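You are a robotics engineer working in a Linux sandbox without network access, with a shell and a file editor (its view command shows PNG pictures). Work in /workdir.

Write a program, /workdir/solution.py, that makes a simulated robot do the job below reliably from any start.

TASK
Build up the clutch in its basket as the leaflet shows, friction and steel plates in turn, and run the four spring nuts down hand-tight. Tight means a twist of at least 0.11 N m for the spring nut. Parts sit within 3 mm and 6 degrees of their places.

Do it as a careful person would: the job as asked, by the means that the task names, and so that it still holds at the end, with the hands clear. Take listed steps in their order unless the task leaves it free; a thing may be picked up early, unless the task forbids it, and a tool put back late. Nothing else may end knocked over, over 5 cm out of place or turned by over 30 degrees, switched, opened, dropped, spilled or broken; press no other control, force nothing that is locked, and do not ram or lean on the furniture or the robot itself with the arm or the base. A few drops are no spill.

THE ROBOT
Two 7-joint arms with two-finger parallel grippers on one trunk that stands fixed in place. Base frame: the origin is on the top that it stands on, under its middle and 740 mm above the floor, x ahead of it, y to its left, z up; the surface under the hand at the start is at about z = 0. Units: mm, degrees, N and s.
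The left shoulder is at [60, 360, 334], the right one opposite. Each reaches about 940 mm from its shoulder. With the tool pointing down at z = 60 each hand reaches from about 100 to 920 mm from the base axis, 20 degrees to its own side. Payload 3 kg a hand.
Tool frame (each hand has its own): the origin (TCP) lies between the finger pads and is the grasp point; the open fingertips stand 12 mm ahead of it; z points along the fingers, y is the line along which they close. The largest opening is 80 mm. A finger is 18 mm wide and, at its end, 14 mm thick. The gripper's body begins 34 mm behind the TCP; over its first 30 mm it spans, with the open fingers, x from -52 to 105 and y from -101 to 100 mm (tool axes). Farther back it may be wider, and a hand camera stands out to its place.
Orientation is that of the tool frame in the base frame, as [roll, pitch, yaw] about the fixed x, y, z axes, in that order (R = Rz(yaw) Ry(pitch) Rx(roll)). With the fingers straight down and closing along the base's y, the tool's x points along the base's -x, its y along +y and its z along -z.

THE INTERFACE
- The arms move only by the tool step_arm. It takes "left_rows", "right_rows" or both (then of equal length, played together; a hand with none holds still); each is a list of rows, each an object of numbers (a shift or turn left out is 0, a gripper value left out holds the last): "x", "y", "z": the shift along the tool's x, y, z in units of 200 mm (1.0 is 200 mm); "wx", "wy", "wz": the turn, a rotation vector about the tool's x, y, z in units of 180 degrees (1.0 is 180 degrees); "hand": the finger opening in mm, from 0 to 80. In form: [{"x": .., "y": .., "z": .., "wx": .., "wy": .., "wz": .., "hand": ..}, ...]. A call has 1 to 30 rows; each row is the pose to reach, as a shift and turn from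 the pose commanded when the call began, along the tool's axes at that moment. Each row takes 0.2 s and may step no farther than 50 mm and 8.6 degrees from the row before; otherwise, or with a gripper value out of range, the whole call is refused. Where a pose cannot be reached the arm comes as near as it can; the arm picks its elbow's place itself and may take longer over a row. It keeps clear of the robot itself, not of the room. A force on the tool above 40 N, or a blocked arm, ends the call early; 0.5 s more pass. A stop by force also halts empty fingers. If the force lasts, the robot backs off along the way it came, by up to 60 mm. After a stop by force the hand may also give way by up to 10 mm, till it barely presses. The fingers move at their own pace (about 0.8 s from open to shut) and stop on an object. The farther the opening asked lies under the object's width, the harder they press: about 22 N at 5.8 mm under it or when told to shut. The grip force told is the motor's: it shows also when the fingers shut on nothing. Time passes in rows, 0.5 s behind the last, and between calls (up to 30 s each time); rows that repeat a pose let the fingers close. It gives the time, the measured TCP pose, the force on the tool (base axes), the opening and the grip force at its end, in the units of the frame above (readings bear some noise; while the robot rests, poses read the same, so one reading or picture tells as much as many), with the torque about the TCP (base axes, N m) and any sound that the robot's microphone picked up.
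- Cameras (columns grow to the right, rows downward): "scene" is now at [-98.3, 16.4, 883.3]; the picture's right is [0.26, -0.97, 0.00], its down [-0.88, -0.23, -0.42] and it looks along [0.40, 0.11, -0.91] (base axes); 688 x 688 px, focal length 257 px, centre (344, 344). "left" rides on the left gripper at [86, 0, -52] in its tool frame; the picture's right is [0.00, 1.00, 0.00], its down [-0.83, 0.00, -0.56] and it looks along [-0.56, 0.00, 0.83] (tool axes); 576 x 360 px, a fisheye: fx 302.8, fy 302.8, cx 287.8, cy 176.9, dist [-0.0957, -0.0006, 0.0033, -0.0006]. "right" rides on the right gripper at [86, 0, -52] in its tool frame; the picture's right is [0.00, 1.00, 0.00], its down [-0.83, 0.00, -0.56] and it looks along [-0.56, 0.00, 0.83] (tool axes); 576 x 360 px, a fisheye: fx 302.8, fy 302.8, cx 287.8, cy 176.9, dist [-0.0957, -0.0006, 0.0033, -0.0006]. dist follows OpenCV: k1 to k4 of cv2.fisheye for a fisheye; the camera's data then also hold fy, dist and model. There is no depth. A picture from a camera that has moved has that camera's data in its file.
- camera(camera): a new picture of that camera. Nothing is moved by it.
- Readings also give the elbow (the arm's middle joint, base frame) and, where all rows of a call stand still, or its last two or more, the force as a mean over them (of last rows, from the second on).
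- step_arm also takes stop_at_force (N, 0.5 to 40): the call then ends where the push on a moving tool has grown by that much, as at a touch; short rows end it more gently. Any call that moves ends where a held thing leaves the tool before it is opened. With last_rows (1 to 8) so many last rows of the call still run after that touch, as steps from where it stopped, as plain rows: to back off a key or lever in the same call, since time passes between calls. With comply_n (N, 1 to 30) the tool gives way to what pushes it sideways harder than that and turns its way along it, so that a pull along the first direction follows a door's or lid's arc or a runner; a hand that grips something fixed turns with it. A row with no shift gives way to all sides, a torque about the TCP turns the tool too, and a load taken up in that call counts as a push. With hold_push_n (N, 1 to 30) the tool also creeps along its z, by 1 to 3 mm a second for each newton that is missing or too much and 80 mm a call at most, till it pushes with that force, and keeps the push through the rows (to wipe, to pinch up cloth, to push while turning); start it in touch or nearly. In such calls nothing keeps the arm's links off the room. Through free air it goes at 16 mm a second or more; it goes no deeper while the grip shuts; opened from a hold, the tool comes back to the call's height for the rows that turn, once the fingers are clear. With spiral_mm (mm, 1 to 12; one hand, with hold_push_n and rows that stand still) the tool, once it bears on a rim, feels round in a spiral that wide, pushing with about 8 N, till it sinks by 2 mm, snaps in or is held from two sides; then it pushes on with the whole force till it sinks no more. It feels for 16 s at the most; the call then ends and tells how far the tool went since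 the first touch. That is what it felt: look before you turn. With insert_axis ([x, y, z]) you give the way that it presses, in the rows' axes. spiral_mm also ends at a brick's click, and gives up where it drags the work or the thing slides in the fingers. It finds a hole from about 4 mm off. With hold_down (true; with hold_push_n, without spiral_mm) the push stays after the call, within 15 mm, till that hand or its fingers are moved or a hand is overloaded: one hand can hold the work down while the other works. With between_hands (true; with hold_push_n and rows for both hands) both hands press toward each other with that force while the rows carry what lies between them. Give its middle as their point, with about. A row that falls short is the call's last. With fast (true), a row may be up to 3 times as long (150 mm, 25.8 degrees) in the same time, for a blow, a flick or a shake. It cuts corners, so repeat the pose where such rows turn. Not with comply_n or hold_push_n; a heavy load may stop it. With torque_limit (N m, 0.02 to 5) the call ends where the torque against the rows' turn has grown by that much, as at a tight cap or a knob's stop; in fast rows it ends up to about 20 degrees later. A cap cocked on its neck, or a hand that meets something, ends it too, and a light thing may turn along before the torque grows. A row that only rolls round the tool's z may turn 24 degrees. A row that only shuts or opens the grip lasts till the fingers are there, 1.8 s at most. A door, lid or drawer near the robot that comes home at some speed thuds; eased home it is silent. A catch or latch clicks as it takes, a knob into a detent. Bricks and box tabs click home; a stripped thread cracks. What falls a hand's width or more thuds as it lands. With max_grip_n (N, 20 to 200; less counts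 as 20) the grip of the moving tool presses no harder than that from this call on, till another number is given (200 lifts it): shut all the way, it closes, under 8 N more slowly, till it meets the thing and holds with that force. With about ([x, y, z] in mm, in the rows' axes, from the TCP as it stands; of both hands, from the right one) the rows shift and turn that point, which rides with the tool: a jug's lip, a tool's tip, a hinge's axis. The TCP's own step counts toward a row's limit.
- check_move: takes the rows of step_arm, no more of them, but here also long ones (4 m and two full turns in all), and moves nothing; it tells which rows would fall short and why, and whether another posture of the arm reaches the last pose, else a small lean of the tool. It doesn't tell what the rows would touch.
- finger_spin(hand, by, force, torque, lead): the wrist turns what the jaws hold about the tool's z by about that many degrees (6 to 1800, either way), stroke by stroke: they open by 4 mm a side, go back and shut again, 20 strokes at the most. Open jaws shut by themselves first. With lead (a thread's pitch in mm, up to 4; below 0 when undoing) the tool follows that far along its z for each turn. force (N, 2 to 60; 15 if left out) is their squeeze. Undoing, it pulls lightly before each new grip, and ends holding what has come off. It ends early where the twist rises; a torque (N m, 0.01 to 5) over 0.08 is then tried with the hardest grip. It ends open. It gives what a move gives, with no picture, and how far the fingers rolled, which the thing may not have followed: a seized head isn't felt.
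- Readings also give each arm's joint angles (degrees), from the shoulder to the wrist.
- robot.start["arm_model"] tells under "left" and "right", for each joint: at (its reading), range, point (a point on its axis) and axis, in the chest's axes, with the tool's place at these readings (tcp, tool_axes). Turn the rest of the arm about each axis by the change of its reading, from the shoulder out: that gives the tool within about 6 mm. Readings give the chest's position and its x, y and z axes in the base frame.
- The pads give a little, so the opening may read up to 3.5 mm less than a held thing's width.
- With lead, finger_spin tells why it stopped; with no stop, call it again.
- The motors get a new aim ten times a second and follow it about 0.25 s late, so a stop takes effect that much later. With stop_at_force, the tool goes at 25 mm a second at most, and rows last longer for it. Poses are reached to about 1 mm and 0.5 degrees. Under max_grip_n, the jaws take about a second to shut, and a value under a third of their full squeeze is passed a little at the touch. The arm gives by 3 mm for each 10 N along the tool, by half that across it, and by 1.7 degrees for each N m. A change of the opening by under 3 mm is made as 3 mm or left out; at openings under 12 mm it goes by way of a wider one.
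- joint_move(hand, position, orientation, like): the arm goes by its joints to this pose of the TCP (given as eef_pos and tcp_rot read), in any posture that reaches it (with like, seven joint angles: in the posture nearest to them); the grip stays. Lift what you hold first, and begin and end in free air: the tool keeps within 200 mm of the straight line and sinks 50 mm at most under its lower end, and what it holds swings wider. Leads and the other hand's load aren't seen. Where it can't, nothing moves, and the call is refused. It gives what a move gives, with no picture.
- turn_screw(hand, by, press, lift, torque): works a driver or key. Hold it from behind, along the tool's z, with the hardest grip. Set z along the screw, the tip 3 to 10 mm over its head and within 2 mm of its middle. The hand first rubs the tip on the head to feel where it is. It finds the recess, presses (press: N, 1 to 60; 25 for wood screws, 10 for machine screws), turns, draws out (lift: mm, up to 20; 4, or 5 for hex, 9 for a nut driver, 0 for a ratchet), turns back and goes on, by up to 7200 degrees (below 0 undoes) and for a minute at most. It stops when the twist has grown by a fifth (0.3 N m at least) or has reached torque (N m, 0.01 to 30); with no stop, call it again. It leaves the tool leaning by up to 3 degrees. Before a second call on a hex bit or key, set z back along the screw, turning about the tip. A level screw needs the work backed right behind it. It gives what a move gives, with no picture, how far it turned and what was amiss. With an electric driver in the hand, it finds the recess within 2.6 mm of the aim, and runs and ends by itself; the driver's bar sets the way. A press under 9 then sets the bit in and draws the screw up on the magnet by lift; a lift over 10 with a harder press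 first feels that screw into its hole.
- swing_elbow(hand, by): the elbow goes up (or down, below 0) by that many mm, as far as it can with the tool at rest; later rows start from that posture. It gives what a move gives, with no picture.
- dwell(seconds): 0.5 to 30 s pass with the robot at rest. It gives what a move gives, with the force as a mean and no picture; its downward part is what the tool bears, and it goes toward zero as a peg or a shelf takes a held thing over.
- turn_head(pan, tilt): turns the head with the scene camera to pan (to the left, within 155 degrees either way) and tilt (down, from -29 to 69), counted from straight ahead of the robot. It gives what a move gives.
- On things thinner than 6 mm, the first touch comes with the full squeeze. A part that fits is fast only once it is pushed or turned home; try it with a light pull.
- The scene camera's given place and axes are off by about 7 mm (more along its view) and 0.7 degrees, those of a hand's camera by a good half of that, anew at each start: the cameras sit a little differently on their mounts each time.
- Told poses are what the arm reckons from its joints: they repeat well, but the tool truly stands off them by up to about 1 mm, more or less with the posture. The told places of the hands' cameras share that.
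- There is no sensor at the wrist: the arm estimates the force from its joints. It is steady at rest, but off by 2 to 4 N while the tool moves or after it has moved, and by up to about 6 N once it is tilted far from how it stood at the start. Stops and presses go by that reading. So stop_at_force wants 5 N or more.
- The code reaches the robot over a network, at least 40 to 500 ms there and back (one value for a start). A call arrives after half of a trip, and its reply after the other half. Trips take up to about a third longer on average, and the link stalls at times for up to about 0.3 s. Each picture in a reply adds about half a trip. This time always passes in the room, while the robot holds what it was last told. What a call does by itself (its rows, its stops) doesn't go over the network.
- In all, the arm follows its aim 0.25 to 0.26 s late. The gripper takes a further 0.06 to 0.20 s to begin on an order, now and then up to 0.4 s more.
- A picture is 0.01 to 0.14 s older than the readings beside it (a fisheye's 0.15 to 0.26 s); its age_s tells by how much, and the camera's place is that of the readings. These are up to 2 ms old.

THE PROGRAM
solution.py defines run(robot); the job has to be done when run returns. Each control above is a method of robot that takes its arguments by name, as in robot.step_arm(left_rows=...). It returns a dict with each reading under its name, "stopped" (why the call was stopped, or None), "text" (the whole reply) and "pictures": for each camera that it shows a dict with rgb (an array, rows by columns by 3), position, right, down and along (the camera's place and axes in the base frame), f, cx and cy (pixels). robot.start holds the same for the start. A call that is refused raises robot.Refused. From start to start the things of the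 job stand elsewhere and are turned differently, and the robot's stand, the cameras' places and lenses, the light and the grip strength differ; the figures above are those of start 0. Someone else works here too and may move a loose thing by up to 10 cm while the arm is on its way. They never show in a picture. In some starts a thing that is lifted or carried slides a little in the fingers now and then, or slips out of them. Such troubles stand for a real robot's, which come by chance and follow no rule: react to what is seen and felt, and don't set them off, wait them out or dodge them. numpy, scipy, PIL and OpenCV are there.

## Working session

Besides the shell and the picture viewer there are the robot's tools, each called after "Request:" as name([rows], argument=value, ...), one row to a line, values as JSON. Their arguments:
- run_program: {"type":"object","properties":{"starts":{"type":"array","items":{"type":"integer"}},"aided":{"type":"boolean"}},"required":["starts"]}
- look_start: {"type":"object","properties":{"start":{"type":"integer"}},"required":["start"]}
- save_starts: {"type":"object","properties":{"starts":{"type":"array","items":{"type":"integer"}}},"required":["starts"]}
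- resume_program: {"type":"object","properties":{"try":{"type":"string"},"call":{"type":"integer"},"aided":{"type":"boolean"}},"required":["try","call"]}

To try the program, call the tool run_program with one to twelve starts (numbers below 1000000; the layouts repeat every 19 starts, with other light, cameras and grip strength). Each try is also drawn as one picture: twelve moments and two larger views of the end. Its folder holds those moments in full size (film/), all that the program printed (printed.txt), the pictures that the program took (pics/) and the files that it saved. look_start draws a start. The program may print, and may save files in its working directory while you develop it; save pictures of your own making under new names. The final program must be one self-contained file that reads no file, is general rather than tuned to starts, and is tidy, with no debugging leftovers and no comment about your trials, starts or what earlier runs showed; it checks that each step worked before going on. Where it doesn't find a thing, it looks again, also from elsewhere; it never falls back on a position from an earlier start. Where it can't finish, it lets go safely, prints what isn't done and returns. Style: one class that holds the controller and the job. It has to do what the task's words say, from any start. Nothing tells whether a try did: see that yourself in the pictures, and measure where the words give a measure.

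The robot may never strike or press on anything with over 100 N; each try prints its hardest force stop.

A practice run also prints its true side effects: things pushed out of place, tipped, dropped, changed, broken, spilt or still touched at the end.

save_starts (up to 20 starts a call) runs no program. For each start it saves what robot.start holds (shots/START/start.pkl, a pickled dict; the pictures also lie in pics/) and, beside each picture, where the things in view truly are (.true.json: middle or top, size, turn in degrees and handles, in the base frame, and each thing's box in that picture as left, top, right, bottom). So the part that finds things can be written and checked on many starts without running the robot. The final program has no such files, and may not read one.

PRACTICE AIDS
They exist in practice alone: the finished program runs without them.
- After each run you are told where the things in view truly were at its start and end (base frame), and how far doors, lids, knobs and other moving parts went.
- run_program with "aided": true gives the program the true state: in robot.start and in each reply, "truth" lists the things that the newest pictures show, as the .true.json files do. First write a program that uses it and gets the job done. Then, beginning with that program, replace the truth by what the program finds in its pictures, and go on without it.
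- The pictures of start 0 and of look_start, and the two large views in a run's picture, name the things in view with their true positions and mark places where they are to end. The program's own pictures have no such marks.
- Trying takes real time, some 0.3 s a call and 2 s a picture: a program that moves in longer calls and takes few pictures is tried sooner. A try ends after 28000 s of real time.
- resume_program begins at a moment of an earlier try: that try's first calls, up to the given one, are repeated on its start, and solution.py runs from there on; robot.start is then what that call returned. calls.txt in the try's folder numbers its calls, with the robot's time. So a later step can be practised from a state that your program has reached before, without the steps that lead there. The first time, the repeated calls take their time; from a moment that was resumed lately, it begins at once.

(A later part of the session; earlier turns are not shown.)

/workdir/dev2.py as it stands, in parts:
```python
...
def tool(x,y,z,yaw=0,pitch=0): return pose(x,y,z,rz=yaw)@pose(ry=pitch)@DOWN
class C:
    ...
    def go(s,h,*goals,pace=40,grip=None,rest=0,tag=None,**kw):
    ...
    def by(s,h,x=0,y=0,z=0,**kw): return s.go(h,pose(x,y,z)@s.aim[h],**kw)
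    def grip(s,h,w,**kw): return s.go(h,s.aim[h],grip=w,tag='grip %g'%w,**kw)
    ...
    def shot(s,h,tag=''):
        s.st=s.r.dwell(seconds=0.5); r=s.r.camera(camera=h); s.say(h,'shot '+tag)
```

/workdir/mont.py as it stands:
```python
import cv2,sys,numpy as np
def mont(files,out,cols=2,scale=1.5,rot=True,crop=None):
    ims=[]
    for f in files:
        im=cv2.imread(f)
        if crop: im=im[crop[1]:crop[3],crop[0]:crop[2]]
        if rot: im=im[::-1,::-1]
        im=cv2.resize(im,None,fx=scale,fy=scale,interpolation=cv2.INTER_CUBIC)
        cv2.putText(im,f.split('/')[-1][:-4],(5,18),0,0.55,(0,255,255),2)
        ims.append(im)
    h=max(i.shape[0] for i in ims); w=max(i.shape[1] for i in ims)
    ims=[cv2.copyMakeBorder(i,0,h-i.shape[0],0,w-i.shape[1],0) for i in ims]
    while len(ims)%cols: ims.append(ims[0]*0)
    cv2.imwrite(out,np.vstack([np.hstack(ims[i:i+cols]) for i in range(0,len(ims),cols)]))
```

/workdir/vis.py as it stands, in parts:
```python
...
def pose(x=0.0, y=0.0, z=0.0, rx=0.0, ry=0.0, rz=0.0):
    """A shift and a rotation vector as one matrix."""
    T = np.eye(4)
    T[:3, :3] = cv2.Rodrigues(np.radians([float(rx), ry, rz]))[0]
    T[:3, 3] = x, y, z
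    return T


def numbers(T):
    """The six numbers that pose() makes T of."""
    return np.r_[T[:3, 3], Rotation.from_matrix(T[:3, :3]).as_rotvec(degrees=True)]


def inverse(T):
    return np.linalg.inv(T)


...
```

View /workdir/v/a.png

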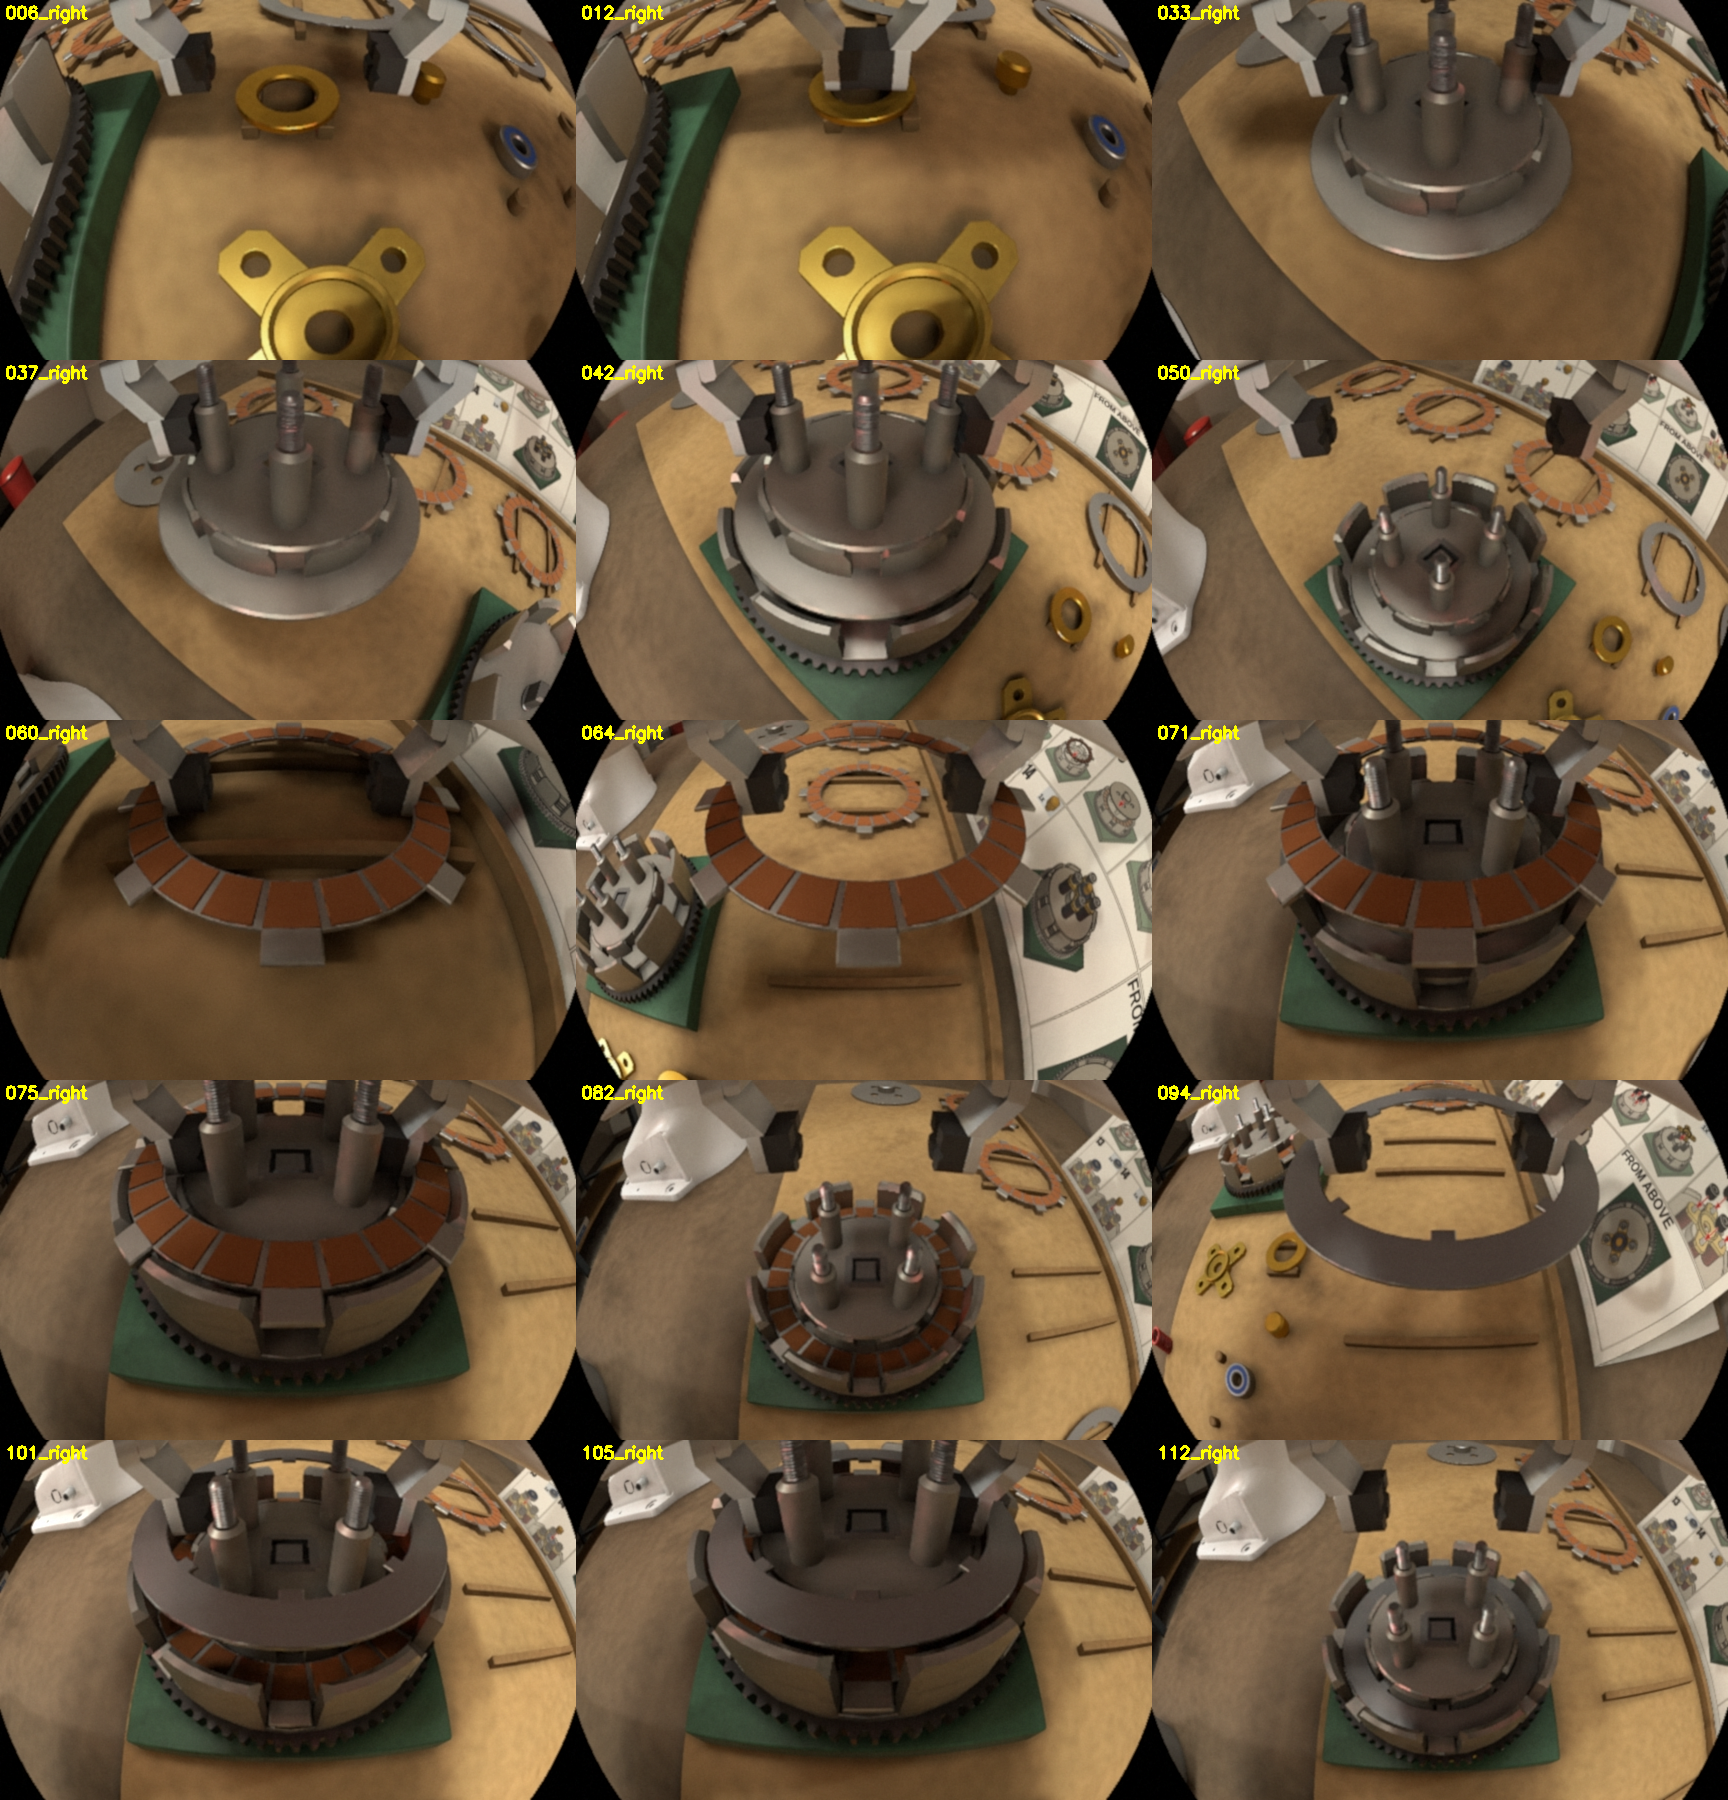

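```bash
cd /workdir; ls -l --time-style=full-iso runs/008_start0 | head; tail -3 runs/008_start0/calls.txt | cut -c1-200; cat > solution.py <<'EOF'
import sys; sys.path.insert(0,'/workdir')
from dev2 import *
def run(robot):
    c=C(robot); h='right'
    def ring(h,x,y,w,yaw,yaw2):
        c.go(h,tool(x,y,150,yaw),grip=w-12); c.go(h,tool(x,y,25,yaw),pace=20); c.grip(h,w+8)
        c.by(h,z=110,pace=15); c.go(h,tool(282,130,134,yaw2),pace=20); c.go(h,tool(282,130,82,yaw2),pace=10,rest=1)
        c.go(h,tool(282,130,66,yaw2),pace=1,stop_at_force=6,tag='down'); c.grip(h,w-12); c.by(h,z=70); c.shot(h)
    ring(h,460,290,57,90,90); ring(h,460,-190,52,90,90)
    c.go(h,tool(450,-250,300,0)); h='left'
    ring(h,460,450,57,-90,-90)
    c.go(h,tool(400,400,150,0),tool(318,498,120,-3),grip=45); c.go(h,tool(318,498,27,-3),pace=15,tag='plate'); c.grip(h,0); c.shot(h)
    c.by(h,z=120,pace=15); c.go(h,tool(400,350,150,0),tool(282,130,150,0),pace=20); c.go(h,tool(282,130,128,0),pace=8);c.shot(h,'over')
    c.go(h,tool(282,130,75,0),pace=2,stop_at_force=6,tag='down'); c.grip(h,40); c.by(h,z=70); c.shot(h)
    for (x,y,z,yaw),(px,py,py2) in zip([(203,-92,9,-90),(105,-126,0,-90),(102,-231,0,-90)],[(1,1,-45),(1,-1,-45),(-1,-1,-45)]):
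        c.go(h,tool(x,y,160,yaw),grip=34); c.go(h,tool(x,y,z+27,yaw),pace=20,tag='spring'); c.grip(h,0,max_grip_n=20); c.shot(h)
        c.go(h,tool(x,y,160,yaw),pace=20); X,Y=282+18.4*px,130+18.4*py
        c.go(h,tool(X,Y,160,py2),pace=20); c.go(h,tool(X,Y,136,py2),pace=10); c.shot(h,'over')
        c.go(h,tool(X,Y,85,py2),pace=2,stop_at_force=6,tag='down'); c.grip(h,24); c.by(h,z=60); c.shot(h)
    c.go(h,tool(260,-5,150,-90),grip=50); c.go(h,tool(260,-5,22.5,-90),pace=15,stop_at_force=8,tag='lifter'); c.grip(h,0,max_grip_n=200); c.shot(h)
    c.by(h,z=120,pace=15); c.go(h,tool(282,130,145,-90),pace=20); c.go(h,tool(282,130,122,-90),pace=8); c.shot(h,'over')
    c.go(h,tool(282,130,95,-90),pace=1,stop_at_force=6,tag='down'); c.shot(h); c.grip(h,44); c.by(h,z=60); c.shot(h)
    c.go(h,tool(272,-246,150,-90),grip=30); c.go(h,tool(272,-246,60,-90),pace=20); c.shot(h,'nut')
EOF
```

```text
total 1176
-rw-r--r-- 1 agent agent    1620 1970-01-01 00:00:00.000000000 +0000 calls.txt
drwxr-xr-x 2 agent agent    4096 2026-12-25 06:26:55.080535692 +0000 film
-rw-r--r-- 1 agent agent 1176452 1970-01-01 00:00:00.000000000 +0000 film.png
drwxr-xr-x 2 agent agent    4096 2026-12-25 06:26:47.417793048 +0000 pics
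-rw-r--r-- 1 agent agent    6955 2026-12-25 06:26:47.424535369 +0000 printed.txt
-rw-r--r-- 1 agent agent    1501 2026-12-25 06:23:22.128919214 +0000 solution.py
90 130.2 s step_arm
91 131.4 s dwell
92 131.6 s camera
```

Request:
resume_program(try="008_start0", call=91)

```text
start 0: the program ran to its end; ended at 358 s after 115 calls; force stops 1, the hardest at 40 N; side effects: none; picture: runs/009_start0/film.png
truly, at the start (base frame, mm): thrust washer middle [340.0, 5.0, 18.0], turned -90.0 degrees; clutch hub middle [282.0, 323.0, 39.0], turned 170.0 degrees; friction plate middle [460.0, 450.0, 18.0], turned -90.0 degrees; steel plate middle [460.0, -30.0, 17.0], turned -90.0 degrees; friction plate middle [460.0, 290.0, 18.0], turned -90.0 degrees; steel plate middle [460.0, -190.0, 17.0], turned -90.0 degrees; friction plate middle [460.0, 130.0, 18.0], turned -90.0 degrees; pressure plate middle [318.0, 498.0, 17.0], turned 87.0 degrees; lifter plate middle [260.0, -5.0, 14.0], turned -90.0 degrees; clutch spring middle [203.0, -92.0, 21.0], turned -116.0 degrees; clutch spring middle [102.0, -231.0, 12.0], turned -36.0 degrees; clutch spring middle [178.0, -234.0, 9.0], turned 90.0 degrees; clutch spring middle [105.0, -126.0, 12.0], turned -68.0 degrees; release bearing middle [321.0, -99.0, 14.0], turned -180.0 degrees; push pin middle [352.0, -55.0, 18.0], turned -16.0 degrees; spring nut middle [309.0, -243.0, 17.0], turned -23.0 degrees
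truly, at the end (base frame, mm): thrust washer middle [340.0, 8.0, 18.0], turned -90.0 degrees; clutch hub middle [282.0, 131.0, 75.0], turned -180.0 degrees; friction plate middle [282.0, 131.0, 61.0], turned -90.0 degrees; friction plate middle [282.0, 131.0, 56.0], turned -90.0 degrees; friction plate middle [282.0, 131.0, 51.0], turned -90.0 degrees; pressure plate middle [282.0, 130.0, 70.0], turned 90.0 degrees; lifter plate middle [260.0, -5.0, 14.0], turned -90.0 degrees; clutch spring middle [300.0, 149.0, 78.0], turned -71.0 degrees; clutch spring middle [102.0, -231.0, 12.0], turned -36.0 degrees; clutch spring middle [178.0, -234.0, 9.0], turned 90.0 degrees; clutch spring middle [301.0, 112.0, 78.0], turned -25.0 degrees; release bearing middle [321.0, -99.0, 14.0], turned -180.0 degrees; push pin middle [352.0, -55.0, 18.0], turned -16.0 degrees; spring nut middle [309.0, -243.0, 17.0], turned -23.0 degrees; spring nut middle [272.0, -246.0, 17.0], turned 116.0 degrees; spring nut middle [234.0, -234.0, 17.0], turned -139.0 degrees
, 0.35, 0.18] w 34.2 0.1  {'stops so far': '1, the hardest at 40 N'}
grip 0 t 301.0 [126.8, -185.1, 26.1] [180.0, 0.0, 95.8] F [1.8, -1.3, 0.7] M [0.22, 0.34, 0.18] w 0.0 16.5  {'stops so far': '1, the hardest at 40 N'}
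shot  t 302.2 [126.9, -185.1, 26.1] [180.0, 0.0, 95.8] F [1.8, -1.2, 0.8] M [0.22, 0.34, 0.18] w 0.0 16.1  {'stops so far': '1, the hardest at 40 N'}
shot over t 311.9 [252.8, 172.2, 135.2] [-180.0, 0.1, 140.7] F [2.2, -0.5, 0.9] M [0.05, 0.38, 0.08] w 0.0 16.1  {'stops so far': '1, the hardest at 40 N'}
down t 318.1 [252.8, 171.9, 83.7] [-180.0, 0.1, 140.7] F [0.7, -0.1, 1.6] M [0.08, 0.19, 0.16] w 0.0 16.6  {'stops so far': '1, the hardest at 40 N'}
grip 24 t 319.4 [252.9, 171.8, 83.7] [-180.0, 0.1, 140.7] F [0.8, -0.3, 1.8] M [0.1, 0.2, 0.17] w 24.0 0.1  {'stops so far': '1, the hardest at 40 N'}
shot  t 321.7 [252.7, 171.9, 144.4] [-180.0, 0.1, 140.7] F [1.4, -1.2, 0.9] M [0.08, 0.23, -0.04] w 24.0 0.0  {'stops so far': '1, the hardest at 40 N'}
lifter t 328.4 [261.8, 55.4, 65.3] [-180.0, 0.1, 95.8] F [1.4, -1.8, -0.4] M [0.26, 0.29, -0.1] w 50.1 0.2 stopped in row 7 (left hand): the force on the tool changed by as much as was asked; the commanded pose now lies on the row's line, as far along as the tool got {'stops so far': '1, the hardest at 40 N'}
grip 0 t 330.0 [261.8, 55.4, 65.3] [-180.0, 0.1, 95.8] F [1.5, -1.7, -0.3] M [0.25, 0.3, -0.11] w 0.0 16.7  {'stops so far': '1, the hardest at 40 N'}
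shot  t 331.2 [261.8, 55.3, 65.3] [-180.0, 0.1, 95.8] F [1.5, -1.6, -0.5] M [0.24, 0.31, -0.1] w 0.0 16.7  {'stops so far': '1, the hardest at 40 N'}
shot over t 338.4 [281.7, 129.8, 123.0] [179.9, -0.2, 89.9] F [0.8, -0.8, 0.0] M [0.09, 0.19, 0.1] w 0.0 17.5  {'stops so far': '1, the hardest at 40 N'}
down t 344.8 [281.6, 130.2, 96.0] [179.9, -0.2, 89.9] F [2.3, 0.0, 0.1] M [0.04, 0.33, 0.13] w 0.0 17.2  {'stops so far': '1, the hardest at 40 N'}
shot  t 346.0 [281.5, 130.2, 96.1] [179.9, -0.2, 89.8] F [2.3, 0.0, 0.0] M [0.04, 0.34, 0.13] w 0.0 17.3  {'stops so far': '1, the hardest at 40 N'}
grip 44 t 347.9 [281.5, 130.2, 96.0] [179.9, -0.2, 89.8] F [2.4, -0.1, 0.1] M [0.05, 0.34, 0.13] w 43.8 0.0  {'stops so far': '1, the hardest at 40 N'}
shot  t 350.2 [281.9, 130.0, 155.2] [179.9, -0.2, 89.9] F [0.9, -0.3, 0.8] M [0.09, 0.3, -0.04] w 43.8 0.0  {'stops so far': '1, the hardest at 40 N'}
shot nut t 357.3 [271.5, -245.6, 59.7] [-179.9, 0.0, 90.0] F [0.9, -1.0, 0.1] M [0.06, 0.16, 0.02] w 29.7 0.0  {'stops so far': '1, the hardest at 40 N'}
```

```bash
cd /workdir; sed "s/{'stops so far[^}]*}//; s/M \[[^]]*\]//" runs/009_start0/printed.txt | cut -c1-330 | head -38; cat runs/009_start0/calls.txt | sed -n '88,96p'; python -c "
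from mont import *
import glob
R=sorted(glob.glob('runs/009_start0/pics/*_left.png'))
print(R)
mont([R[i] for i in (2,3,4,5,6,7,8,9,10)],'v/a.png',3,1.0)"
```

```text
grip 65 t 141.3 [460.2, 290.3, 24.7] [179.9, 0.0, -90.0] F [-0.3, -0.8, 1.3]  w 56.4 0.1  
down t 151.6 [281.9, 130.7, 74.2] [179.9, 0.0, -90.0] F [-0.9, -0.5, 2.5]  w 56.7 0.1 stopped in row 10 (right hand): the force on the tool changed by as much as was asked; the commanded pose now lies on the row's line, as far along as the tool got 
grip 45 t 152.7 [281.9, 130.7, 74.2] [179.9, 0.0, -90.0] F [-1.0, -0.2, 2.4]  w 44.7 0.0  
shot  t 155.3 [281.4, 130.8, 143.8] [179.9, 0.0, -90.0] F [0.6, -0.5, 0.1]  w 44.7 0.0  
grip 60 t 166.2 [460.2, -190.4, 25.2] [180.0, 0.0, -90.0] F [1.2, -0.5, 2.2]  w 51.6 0.0  
down t 178.1 [281.7, 129.7, 74.0] [179.9, 0.0, -90.0] F [0.0, -1.2, 3.4]  w 51.6 0.2 stopped in row 11 (right hand): the force on the tool changed by as much as was asked; the commanded pose now lies on the row's line, as far along as the tool got 
grip 40 t 179.3 [281.7, 129.7, 74.0] [179.9, 0.0, -90.0] F [0.4, -0.9, 3.2]  w 41.4 0.0  
shot  t 181.6 [281.9, 129.6, 144.1] [179.9, 0.0, -90.0] F [-0.6, -0.3, 0.5]  w 41.4 0.2  
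grip 65 t 196.4 [459.6, 450.2, 24.4] [-179.9, -0.1, 89.9] F [1.6, -2.1, 0.7]  w 56.4 0.0  
down t 208.0 [282.1, 130.3, 74.0] [-179.9, -0.1, 89.9] F [-0.1, 0.8, 4.0]  w 56.7 0.0 stopped in row 10 (left hand): the force on the tool changed by as much as was asked; the commanded pose now lies on the row's line, as far along as the tool got 
grip 45 t 209.1 [282.2, 130.2, 74.0] [180.0, -0.1, 89.9] F [1.4, -1.1, 0.9]  w 42.6 0.1  
shot  t 211.5 [281.7, 130.7, 144.2] [180.0, -0.1, 89.9] F [0.5, -0.2, 1.7]  w 45.6 0.0  
plate t 219.1 [317.1, 497.6, 26.3] [-180.0, 0.2, 177.0] F [0.7, -1.3, -1.0]  w 45.6 0.0  
grip 0 t 220.4 [316.9, 497.6, 26.0] [179.9, 0.2, 177.0] F [1.2, -1.8, -0.9]  w 26.4 22.0  
shot  t 221.7 [316.9, 497.6, 26.0] [179.9, 0.2, 177.0] F [1.1, -2.0, -0.9]  w 26.4 22.2  
shot over t 232.0 [281.2, 130.5, 127.8] [-179.7, 0.1, -179.8] F [2.4, -1.1, -0.5]  w 26.4 21.6  
down t 238.5 [281.3, 129.8, 78.8] [-179.8, 0.1, -179.8] F [2.0, 0.3, 0.9]  w 26.4 21.9 stopped in row 27 (left hand): the force on the tool changed by as much as was asked; the commanded pose now lies on the row's line, as far along as the tool got 
grip 40 t 239.6 [281.3, 129.9, 78.7] [-179.8, 0.1, -179.8] F [2.0, 0.5, 0.6]  w 40.5 0.1  
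shot  t 241.9 [281.8, 129.5, 149.0] [-179.8, 0.1, -179.8] F [2.1, -1.9, 0.5]  w 40.5 0.1  
spring t 247.6 [202.4, -91.8, 35.7] [-179.8, 0.0, 90.0] F [2.3, -0.7, -0.1]  w 34.5 0.0  
grip 0 t 248.9 [202.4, -91.8, 35.9] [-179.8, 0.0, 90.0] F [2.1, -0.9, -0.1]  w 17.1 22.5  
shot  t 250.1 [202.4, -91.8, 35.9] [-179.8, 0.0, 90.0] F [2.1, -1.0, -0.2]  w 17.1 22.1  
shot over t 258.5 [301.0, 147.8, 136.7] [-180.0, -0.2, 134.9] F [1.7, -1.2, 1.6]  w 17.1 22.0  
down t 264.4 [300.9, 148.3, 92.6] [-179.9, -0.2, 134.9] F [2.8, -0.7, 0.0]  w 17.1 22.1 stopped in row 24 (left hand): the force on the tool changed by as much as was asked; the commanded pose now lies on the row's line, as far along as the tool got 
grip 24 t 265.5 [300.9, 148.3, 92.6] [-179.9, -0.2, 134.9] F [2.9, -0.6, 0.0]  w 24.0 0.0  
shot  t 267.9 [300.8, 148.6, 152.4] [-179.9, -0.2, 134.9] F [1.8, -1.9, -0.1]  w 24.0 0.1  
spring t 273.6 [104.7, -125.7, 26.2] [180.0, -0.2, 90.1] F [2.4, 0.0, 0.4]  w 34.2 0.1  
grip 0 t 274.9 [104.7, -125.8, 25.6] [180.0, -0.2, 90.1] F [1.8, 0.0, 1.4]  w 17.1 21.5  
shot  t 276.1 [104.7, -125.8, 25.6] [180.0, -0.2, 90.1] F [1.8, 0.1, 1.4]  w 17.1 22.3  
shot over t 285.1 [299.7, 111.5, 136.2] [179.7, 0.1, 135.1] F [1.7, -1.2, 0.7]  w 17.1 22.0  
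down t 291.1 [300.6, 111.2, 90.8] [179.8, 0.2, 135.1] F [1.0, -0.3, 1.3]  w 17.1 21.8 stopped in row 25 (left hand): the force on the tool changed by as much as was asked; the commanded pose now lies on the row's line, as far along as the tool got 
grip 24 t 292.3 [300.5, 112.1, 90.7] [179.7, 0.2, 135.1] F [1.1, -0.1, 1.0]  w 24.3 0.0  
shot  t 294.7 [300.5, 111.7, 151.2] [179.7, 0.2, 135.1] F [1.1, -0.3, 0.4]  w 24.3 0.0  
spring t 299.7 [127.0, -185.2, 26.0] [180.0, 0.0, 95.8] F [1.9, -1.3, 0.9]  w 34.2 0.1  
grip 0 t 301.0 [126.8, -185.1, 26.1] [180.0, 0.0, 95.8] F [1.8, -1.3, 0.7]  w 0.0 16.5  
shot  t 302.2 [126.9, -185.1, 26.1] [180.0, 0.0, 95.8] F [1.8, -1.2, 0.8]  w 0.0 16.1  
shot over t 311.9 [252.8, 172.2, 135.2] [-180.0, 0.1, 140.7] F [2.2, -0.5, 0.9]  w 0.0 16.1  
down t 318.1 [252.8, 171.9, 83.7] [-180.0, 0.1, 140.7] F [0.7, -0.1, 1.6]  w 0.0 16.6  
88 128.7 s dwell
89 128.9 s camera
90 130.2 s step_arm
91 131.4 s dwell
92 133.4 s step_arm
93 135.6 s step_arm
94 141.3 s step_arm
95 143.6 s step_arm
96 146.8 s step_arm
['runs/009_start0/pics/154_left.png', 'runs/009_start0/pics/160_left.png', 'runs/009_start0/pics/165_left.png', 'runs/009_start0/pics/171_left.png', 'runs/009_start0/pics/176_left.png', 'runs/009_start0/pics/182_left.png', 'runs/009_start0/pics/188_left.png', 'runs/009_start0/pics/193_left.png', 'runs/009_start0/pics/199_left.png', 'runs/009_start0/pics/204_left.png', 'runs/009_start0/pics/210_left.png', 'runs/009_start0/pics/215_left.png', 'runs/009_start0/pics/221_left.png', 'runs/009_start0/pics/226_left.png', 'runs/009_start0/pics/232_left.png', 'runs/009_start0/pics/235_left.png', 'runs/009_start0/pics/239_left.png', 'runs/009_start0/pics/244_left.png']
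```

View /workdir/v/a.png

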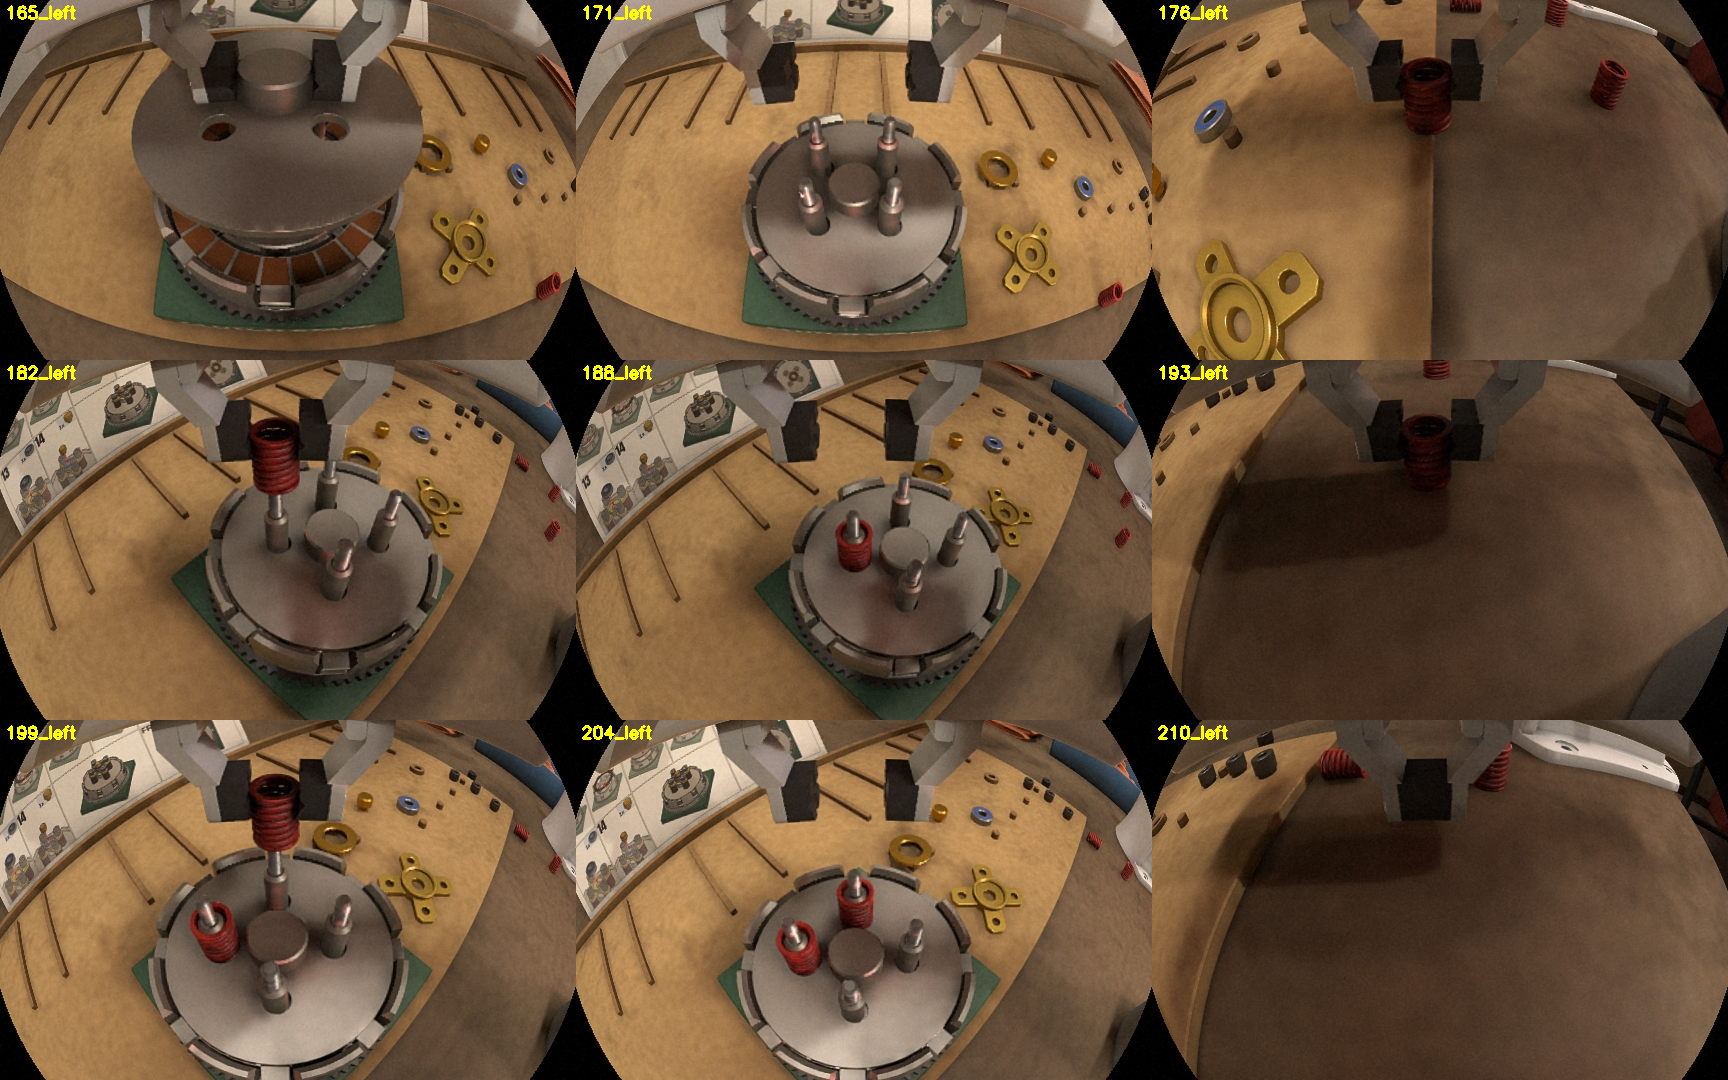

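```bash
cd /workdir; python - <<'EOF'
import re,numpy as np,ast
out=[];pp=[]
for l in open('all_truth.txt'):
    if l.startswith('START'): s=int(l.split()[1]); continue
    m=re.match(r'\s+([a-z ]+) (\[.*?\]) (\[.*?\]) (\S+) (\d+)',l); p=ast.literal_eval(m[2])
    r=np.hypot(p[0]-60,p[1]+360)
    if (r<250 or m[5]!='0'): out.append((round(r),s,m[1][-6:],p[:3],m[4],m[5]))
    if 'pressure' in m[1]: pp.append((round(np.hypot(p[0]-60,p[1]-360)),s,p[:2]))
for o in sorted(out): print(*o,end=' | ')
print(); print(sorted(pp))
EOF
cat > solution.py <<'EOF'
import sys; sys.path.insert(0,'/workdir')
from dev2 import *
def run(robot):
    c=C(robot)
    def chk(h,*Ts):
        rows=[dict(zip(['x','y','z','wx','wy','wz'],map(float,numbers(inverse(c.aim[h])@T)/[200,200,200,180,180,180]))) for T in Ts]
        return robot.check_move(**{h+'_rows':rows})
    c.go('right',tool(450,-450,350,0)); c.go('left',tool(230,-60,200,-90))
    r=chk('left',tool(102,-231,120,-90),tool(102,-231,27,-90)); print(r)
    r=chk('left',tool(202,-131,120,-90),tool(202,-131,27,-90)); print(r)
EOF
```

```text
118 13 spring [142.0, -275.0, 12.0] -77.0 0 | 121 4 ng nut [79.0, -241.0, 8.0] -16.0 0 | 121 8 spring [129.0, -261.0, 12.0] -86.0 0 | 121 12 spring [55.0, -239.0, 12.0] 168.0 0 | 123 16 spring [143.0, -269.0, 12.0] 144.0 0 | 124 15 ng nut [54.0, -236.0, 8.0] -89.0 0 | 126 18 spring [55.0, -234.0, 12.0] -93.0 0 | 136 0 spring [102.0, -231.0, 12.0] -36.0 0 | 138 18 ng nut [125.0, -238.0, 8.0] -152.0 0 | 140 5 spring [152.0, -254.0, 12.0] -134.0 0 | 154 16 spring [130.0, -223.0, 12.0] 32.0 0 | 160 11 spring [214.0, -315.0, 9.0] 1.0 90 | 162 10 spring [166.0, -237.0, 12.0] 21.0 0 | 168 4 spring [181.0, -243.0, 9.0] -90.0 90 | 168 12 spring [159.0, -224.0, 12.0] 114.0 0 | 171 17 spring [224.0, -310.0, 9.0]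 0.0 90 | 172 13 ng nut [60.0, -188.0, 8.0] 122.0 0 | 173 0 spring [178.0, -234.0, 9.0] 90.0 90 | 173 17 spring [164.0, -222.0, 12.0] 166.0 0 | 181 3 spring [226.0, -288.0, 21.0] 122.0 0 | 181 10 spring [134.0, -195.0, 12.0] -172.0 0 | 182 7 spring [140.0, -196.0, 12.0] -175.0 0 | 184 15 spring [228.0, -286.0, 21.0] -22.0 0 | 185 6 spring [131.0, -189.0, 12.0] -143.0 0 | 192 18 spring [247.0, -317.0, 9.0] 2.0 90 | 193 7 ng nut [99.0, -171.0, 8.0] -146.0 0 | 197 15 spring [93.0, -166.0, 12.0] 145.0 0 | 203 13 spring [238.0, -263.0, 21.0] -142.0 0 | 205 11 spring [258.0, -306.0, 12.0] -140.0 0 | 207 2 spring [159.0, -178.0, 12.0] -117.0 0 | 211 6 spring [201.0, -203.0, 21.0] 161.0 0 | 211 14 spring [255.0, -280.0, 21.0] -106.0 0 | 212 3 spring [215.0, -216.0, 21.0] 6.0 0 | 213 9 spring [229.0, -231.0, 21.0] -85.0 0 | 214 9 spring [258.0, -280.0, 21.0] 10.0 0 | 217 14 spring [162.0, -169.0, 12.0] -135.0 0 | 220 11 spring [179.0, -175.0, 9.0] -90.0 90 | 222 17 spring [223.0, -209.0, 21.0] -59.0 0 | 225 5 spring [259.0, -254.0, 21.0] -161.0 0 | 227 3 spring [90.0, -135.0, 12.0] 24.0 0 | 227 15 spring [269.0, -272.0, 21.0] 79.0 0 | 228 2 ng nut [46.0, -132.0, 8.0] 87.0 0 | 228 8 ng nut [129.0, -143.0, 8.0] -174.0 0 | 232 6 spring [259.0, -241.0, 21.0] 167.0 0 | 233 1 spring [286.0, -305.0, 12.0] 36.0 0 | 236 17 spring [291.0, -311.0, 9.0] 1.0 90 | 238 0 spring [105.0, -126.0, 12.0] -68.0 0 | 242 2 spring [280.0, -260.0, 21.0] -47.0 0 | 242 16 spring [261.0, -226.0, 21.0] 71.0 0 | 246 6 spring [296.0, -289.0, 21.0] 102.0 0 | 250 11 ng nut [304.0, -307.0, 8.0] -179.0 90 | 261 18 spring [131.0, -109.0, 9.0] 89.0 90 | 298 6 ng nut [181.0, -88.0, 8.0] 90.0 90 | 300 9 spring [176.0, -83.0, 9.0] -91.0 90 | 
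[(164, 16, [207.0, 433.0]), (184, 13, [226.0, 439.0]), (196, 17, [226.0, 464.0]), (206, 3, [238.0, 463.0]), (213, 18, [217.0, 504.0]), (216, 2, [258.0, 446.0]), (224, 7, [265.0, 451.0]), (225, 12, [222.0, 516.0]), (232, 11, [252.0, 491.0]), (250, 5, [248.0, 525.0]), (252, 6, [262.0, 510.0]), (258, 15, [279.0, 496.0]), (265, 1, [277.0, 512.0]), (270, 8, [307.0, 470.0]), (271, 10, [266.0, 536.0]), (280, 14, [286.0, 525.0]), (283, 9, [278.0, 540.0]), (293, 0, [318.0, 498.0]), (297, 4, [323.0, 498.0])]
```

Request:
run_program(starts=[0])

```text
start 0: the program ran to its end; ended at 7 s after 4 calls; force stops 0; side effects: none; picture: runs/010_start0/film.png
truly, at the start (base frame, mm): thrust washer middle [340.0, 5.0, 18.0], turned -90.0 degrees; clutch hub middle [282.0, 323.0, 39.0], turned 170.0 degrees; friction plate middle [460.0, 450.0, 18.0], turned -90.0 degrees; steel plate middle [460.0, -30.0, 17.0], turned -90.0 degrees; friction plate middle [460.0, 290.0, 18.0], turned -90.0 degrees; steel plate middle [460.0, -190.0, 17.0], turned -90.0 degrees; friction plate middle [460.0, 130.0, 18.0], turned -90.0 degrees; pressure plate middle [318.0, 498.0, 17.0], turned 87.0 degrees; lifter plate middle [260.0, -5.0, 14.0], turned -90.0 degrees; clutch spring middle [203.0, -92.0, 21.0], turned -116.0 degrees; clutch spring middle [102.0, -231.0, 12.0], turned -36.0 degrees; clutch spring middle [178.0, -234.0, 9.0], turned 90.0 degrees; clutch spring middle [105.0, -126.0, 12.0], turned -68.0 degrees; release bearing middle [321.0, -99.0, 14.0], turned -180.0 degrees; push pin middle [352.0, -55.0, 18.0], turned -16.0 degrees; spring nut middle [309.0, -243.0, 17.0], turned -23.0 degrees
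truly, at the end (base frame, mm): thrust washer middle [340.0, 5.0, 18.0], turned -90.0 degrees; clutch hub middle [282.0, 323.0, 39.0], turned 170.0 degrees; friction plate middle [460.0, 450.0, 18.0], turned -90.0 degrees; steel plate middle [460.0, -30.0, 17.0], turned -90.0 degrees; friction plate middle [460.0, 290.0, 18.0], turned -90.0 degrees; steel plate middle [460.0, -190.0, 17.0], turned -90.0 degrees; friction plate middle [460.0, 130.0, 18.0], turned -90.0 degrees; pressure plate middle [318.0, 498.0, 17.0], turned 87.0 degrees; lifter plate middle [260.0, -5.0, 14.0], turned -90.0 degrees; clutch spring middle [203.0, -92.0, 21.0], turned -116.0 degrees; clutch spring middle [102.0, -231.0, 12.0], turned -36.0 degrees; clutch spring middle [178.0, -234.0, 9.0], turned 90.0 degrees; clutch spring middle [105.0, -126.0, 12.0], turned -68.0 degrees; release bearing middle [321.0, -99.0, 14.0], turned -180.0 degrees; push pin middle [352.0, -55.0, 18.0], turned -16.0 degrees; spring nut middle [309.0, -243.0, 17.0], turned -23.0 degrees
{'stopped': None, 'text': 'left hand would fall short: row 1, 2 (row 1: the arm would meet the other arm; short by 51.0 mm and 0.0 degrees; no clear posture reaches the last pose from here; it does with the tool turned by [-30.0, 0.0, 0.0] degrees about the base axes)', 'left hand would fall short': 'row 1, 2 (row 1: the arm would meet the other arm; short by 51.0 mm and 0.0 degrees; no clear posture reaches the last pose from here; it does with the tool turned by [-30.0, 0.0, 0.0] degrees about the base axes)', 'pictures': {}}
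{'stopped': None, 'text': 'every row is in reach', 'every row is in reach': '', 'pictures': {}}
```

```bash
cd /workdir; cat > solution.py <<'EOF'
import sys; sys.path.insert(0,'/workdir')
from dev2 import *
import time
def run(robot):
    c=C(robot); t0=time.time()
    def chk(h,*Ts):
        rows=[dict(zip(['x','y','z','wx','wy','wz'],map(float,numbers(inverse(c.aim[h])@T)/[200,200,200,180,180,180]))) for T in Ts]
        t=robot.check_move(**{h+'_rows':rows})['text']
        if 'every row' in t: return '.'
        return 'a' if 'other arm' in t else 'b' if 'body' in t else 'j' if 'joint' in t else 'r' if 'reach' in t.split(';')[0] else '?'
    c.go('right',tool(450,-450,350,0)); c.go('left',tool(260,-60,200,-90))
    print('yaw   ',list(range(-180,180,30)))
    for P in [(142,-275),(55,-239),(181,-243),(214,-315)]:
        print(P)
        for pitch in (0,-20,20,35):
            s=''
            for yaw in range(-180,180,30):
                G=tool(*P,22,yaw,pitch)
                s+=chk('left',tool(260,-60,200,(yaw-90)/2 if yaw<91 else (yaw-360-90)/2),pose(z=60)@G,G)
            print('  %3d'%pitch,s)
    print(time.time()-t0)
    c.go('right',tool(450,-450,400,0),tool(300,-700,400,-55),tool(60,-790,400,-90)); print(c.st['right_joint angles'])
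    for P in [(142,-275),(55,-239)]:
        print(P)
        for pitch in (0,-20,20):
            s=''
            for yaw in range(-180,180,30):
                G=tool(*P,22,yaw,pitch)
                s+=chk('left',tool(260,-60,200,(yaw-90)/2 if yaw<91 else (yaw-360-90)/2),pose(z=60)@G,G)
            print('  %3d'%pitch,s)
EOF
python -c "
from mont import *
mont(['shots/%d/pics/000_scene.png'%i for i in (1,4,7,11,13,16)],'v/a.png',3,0.8,rot=False)"
```

```text
(no output)
```

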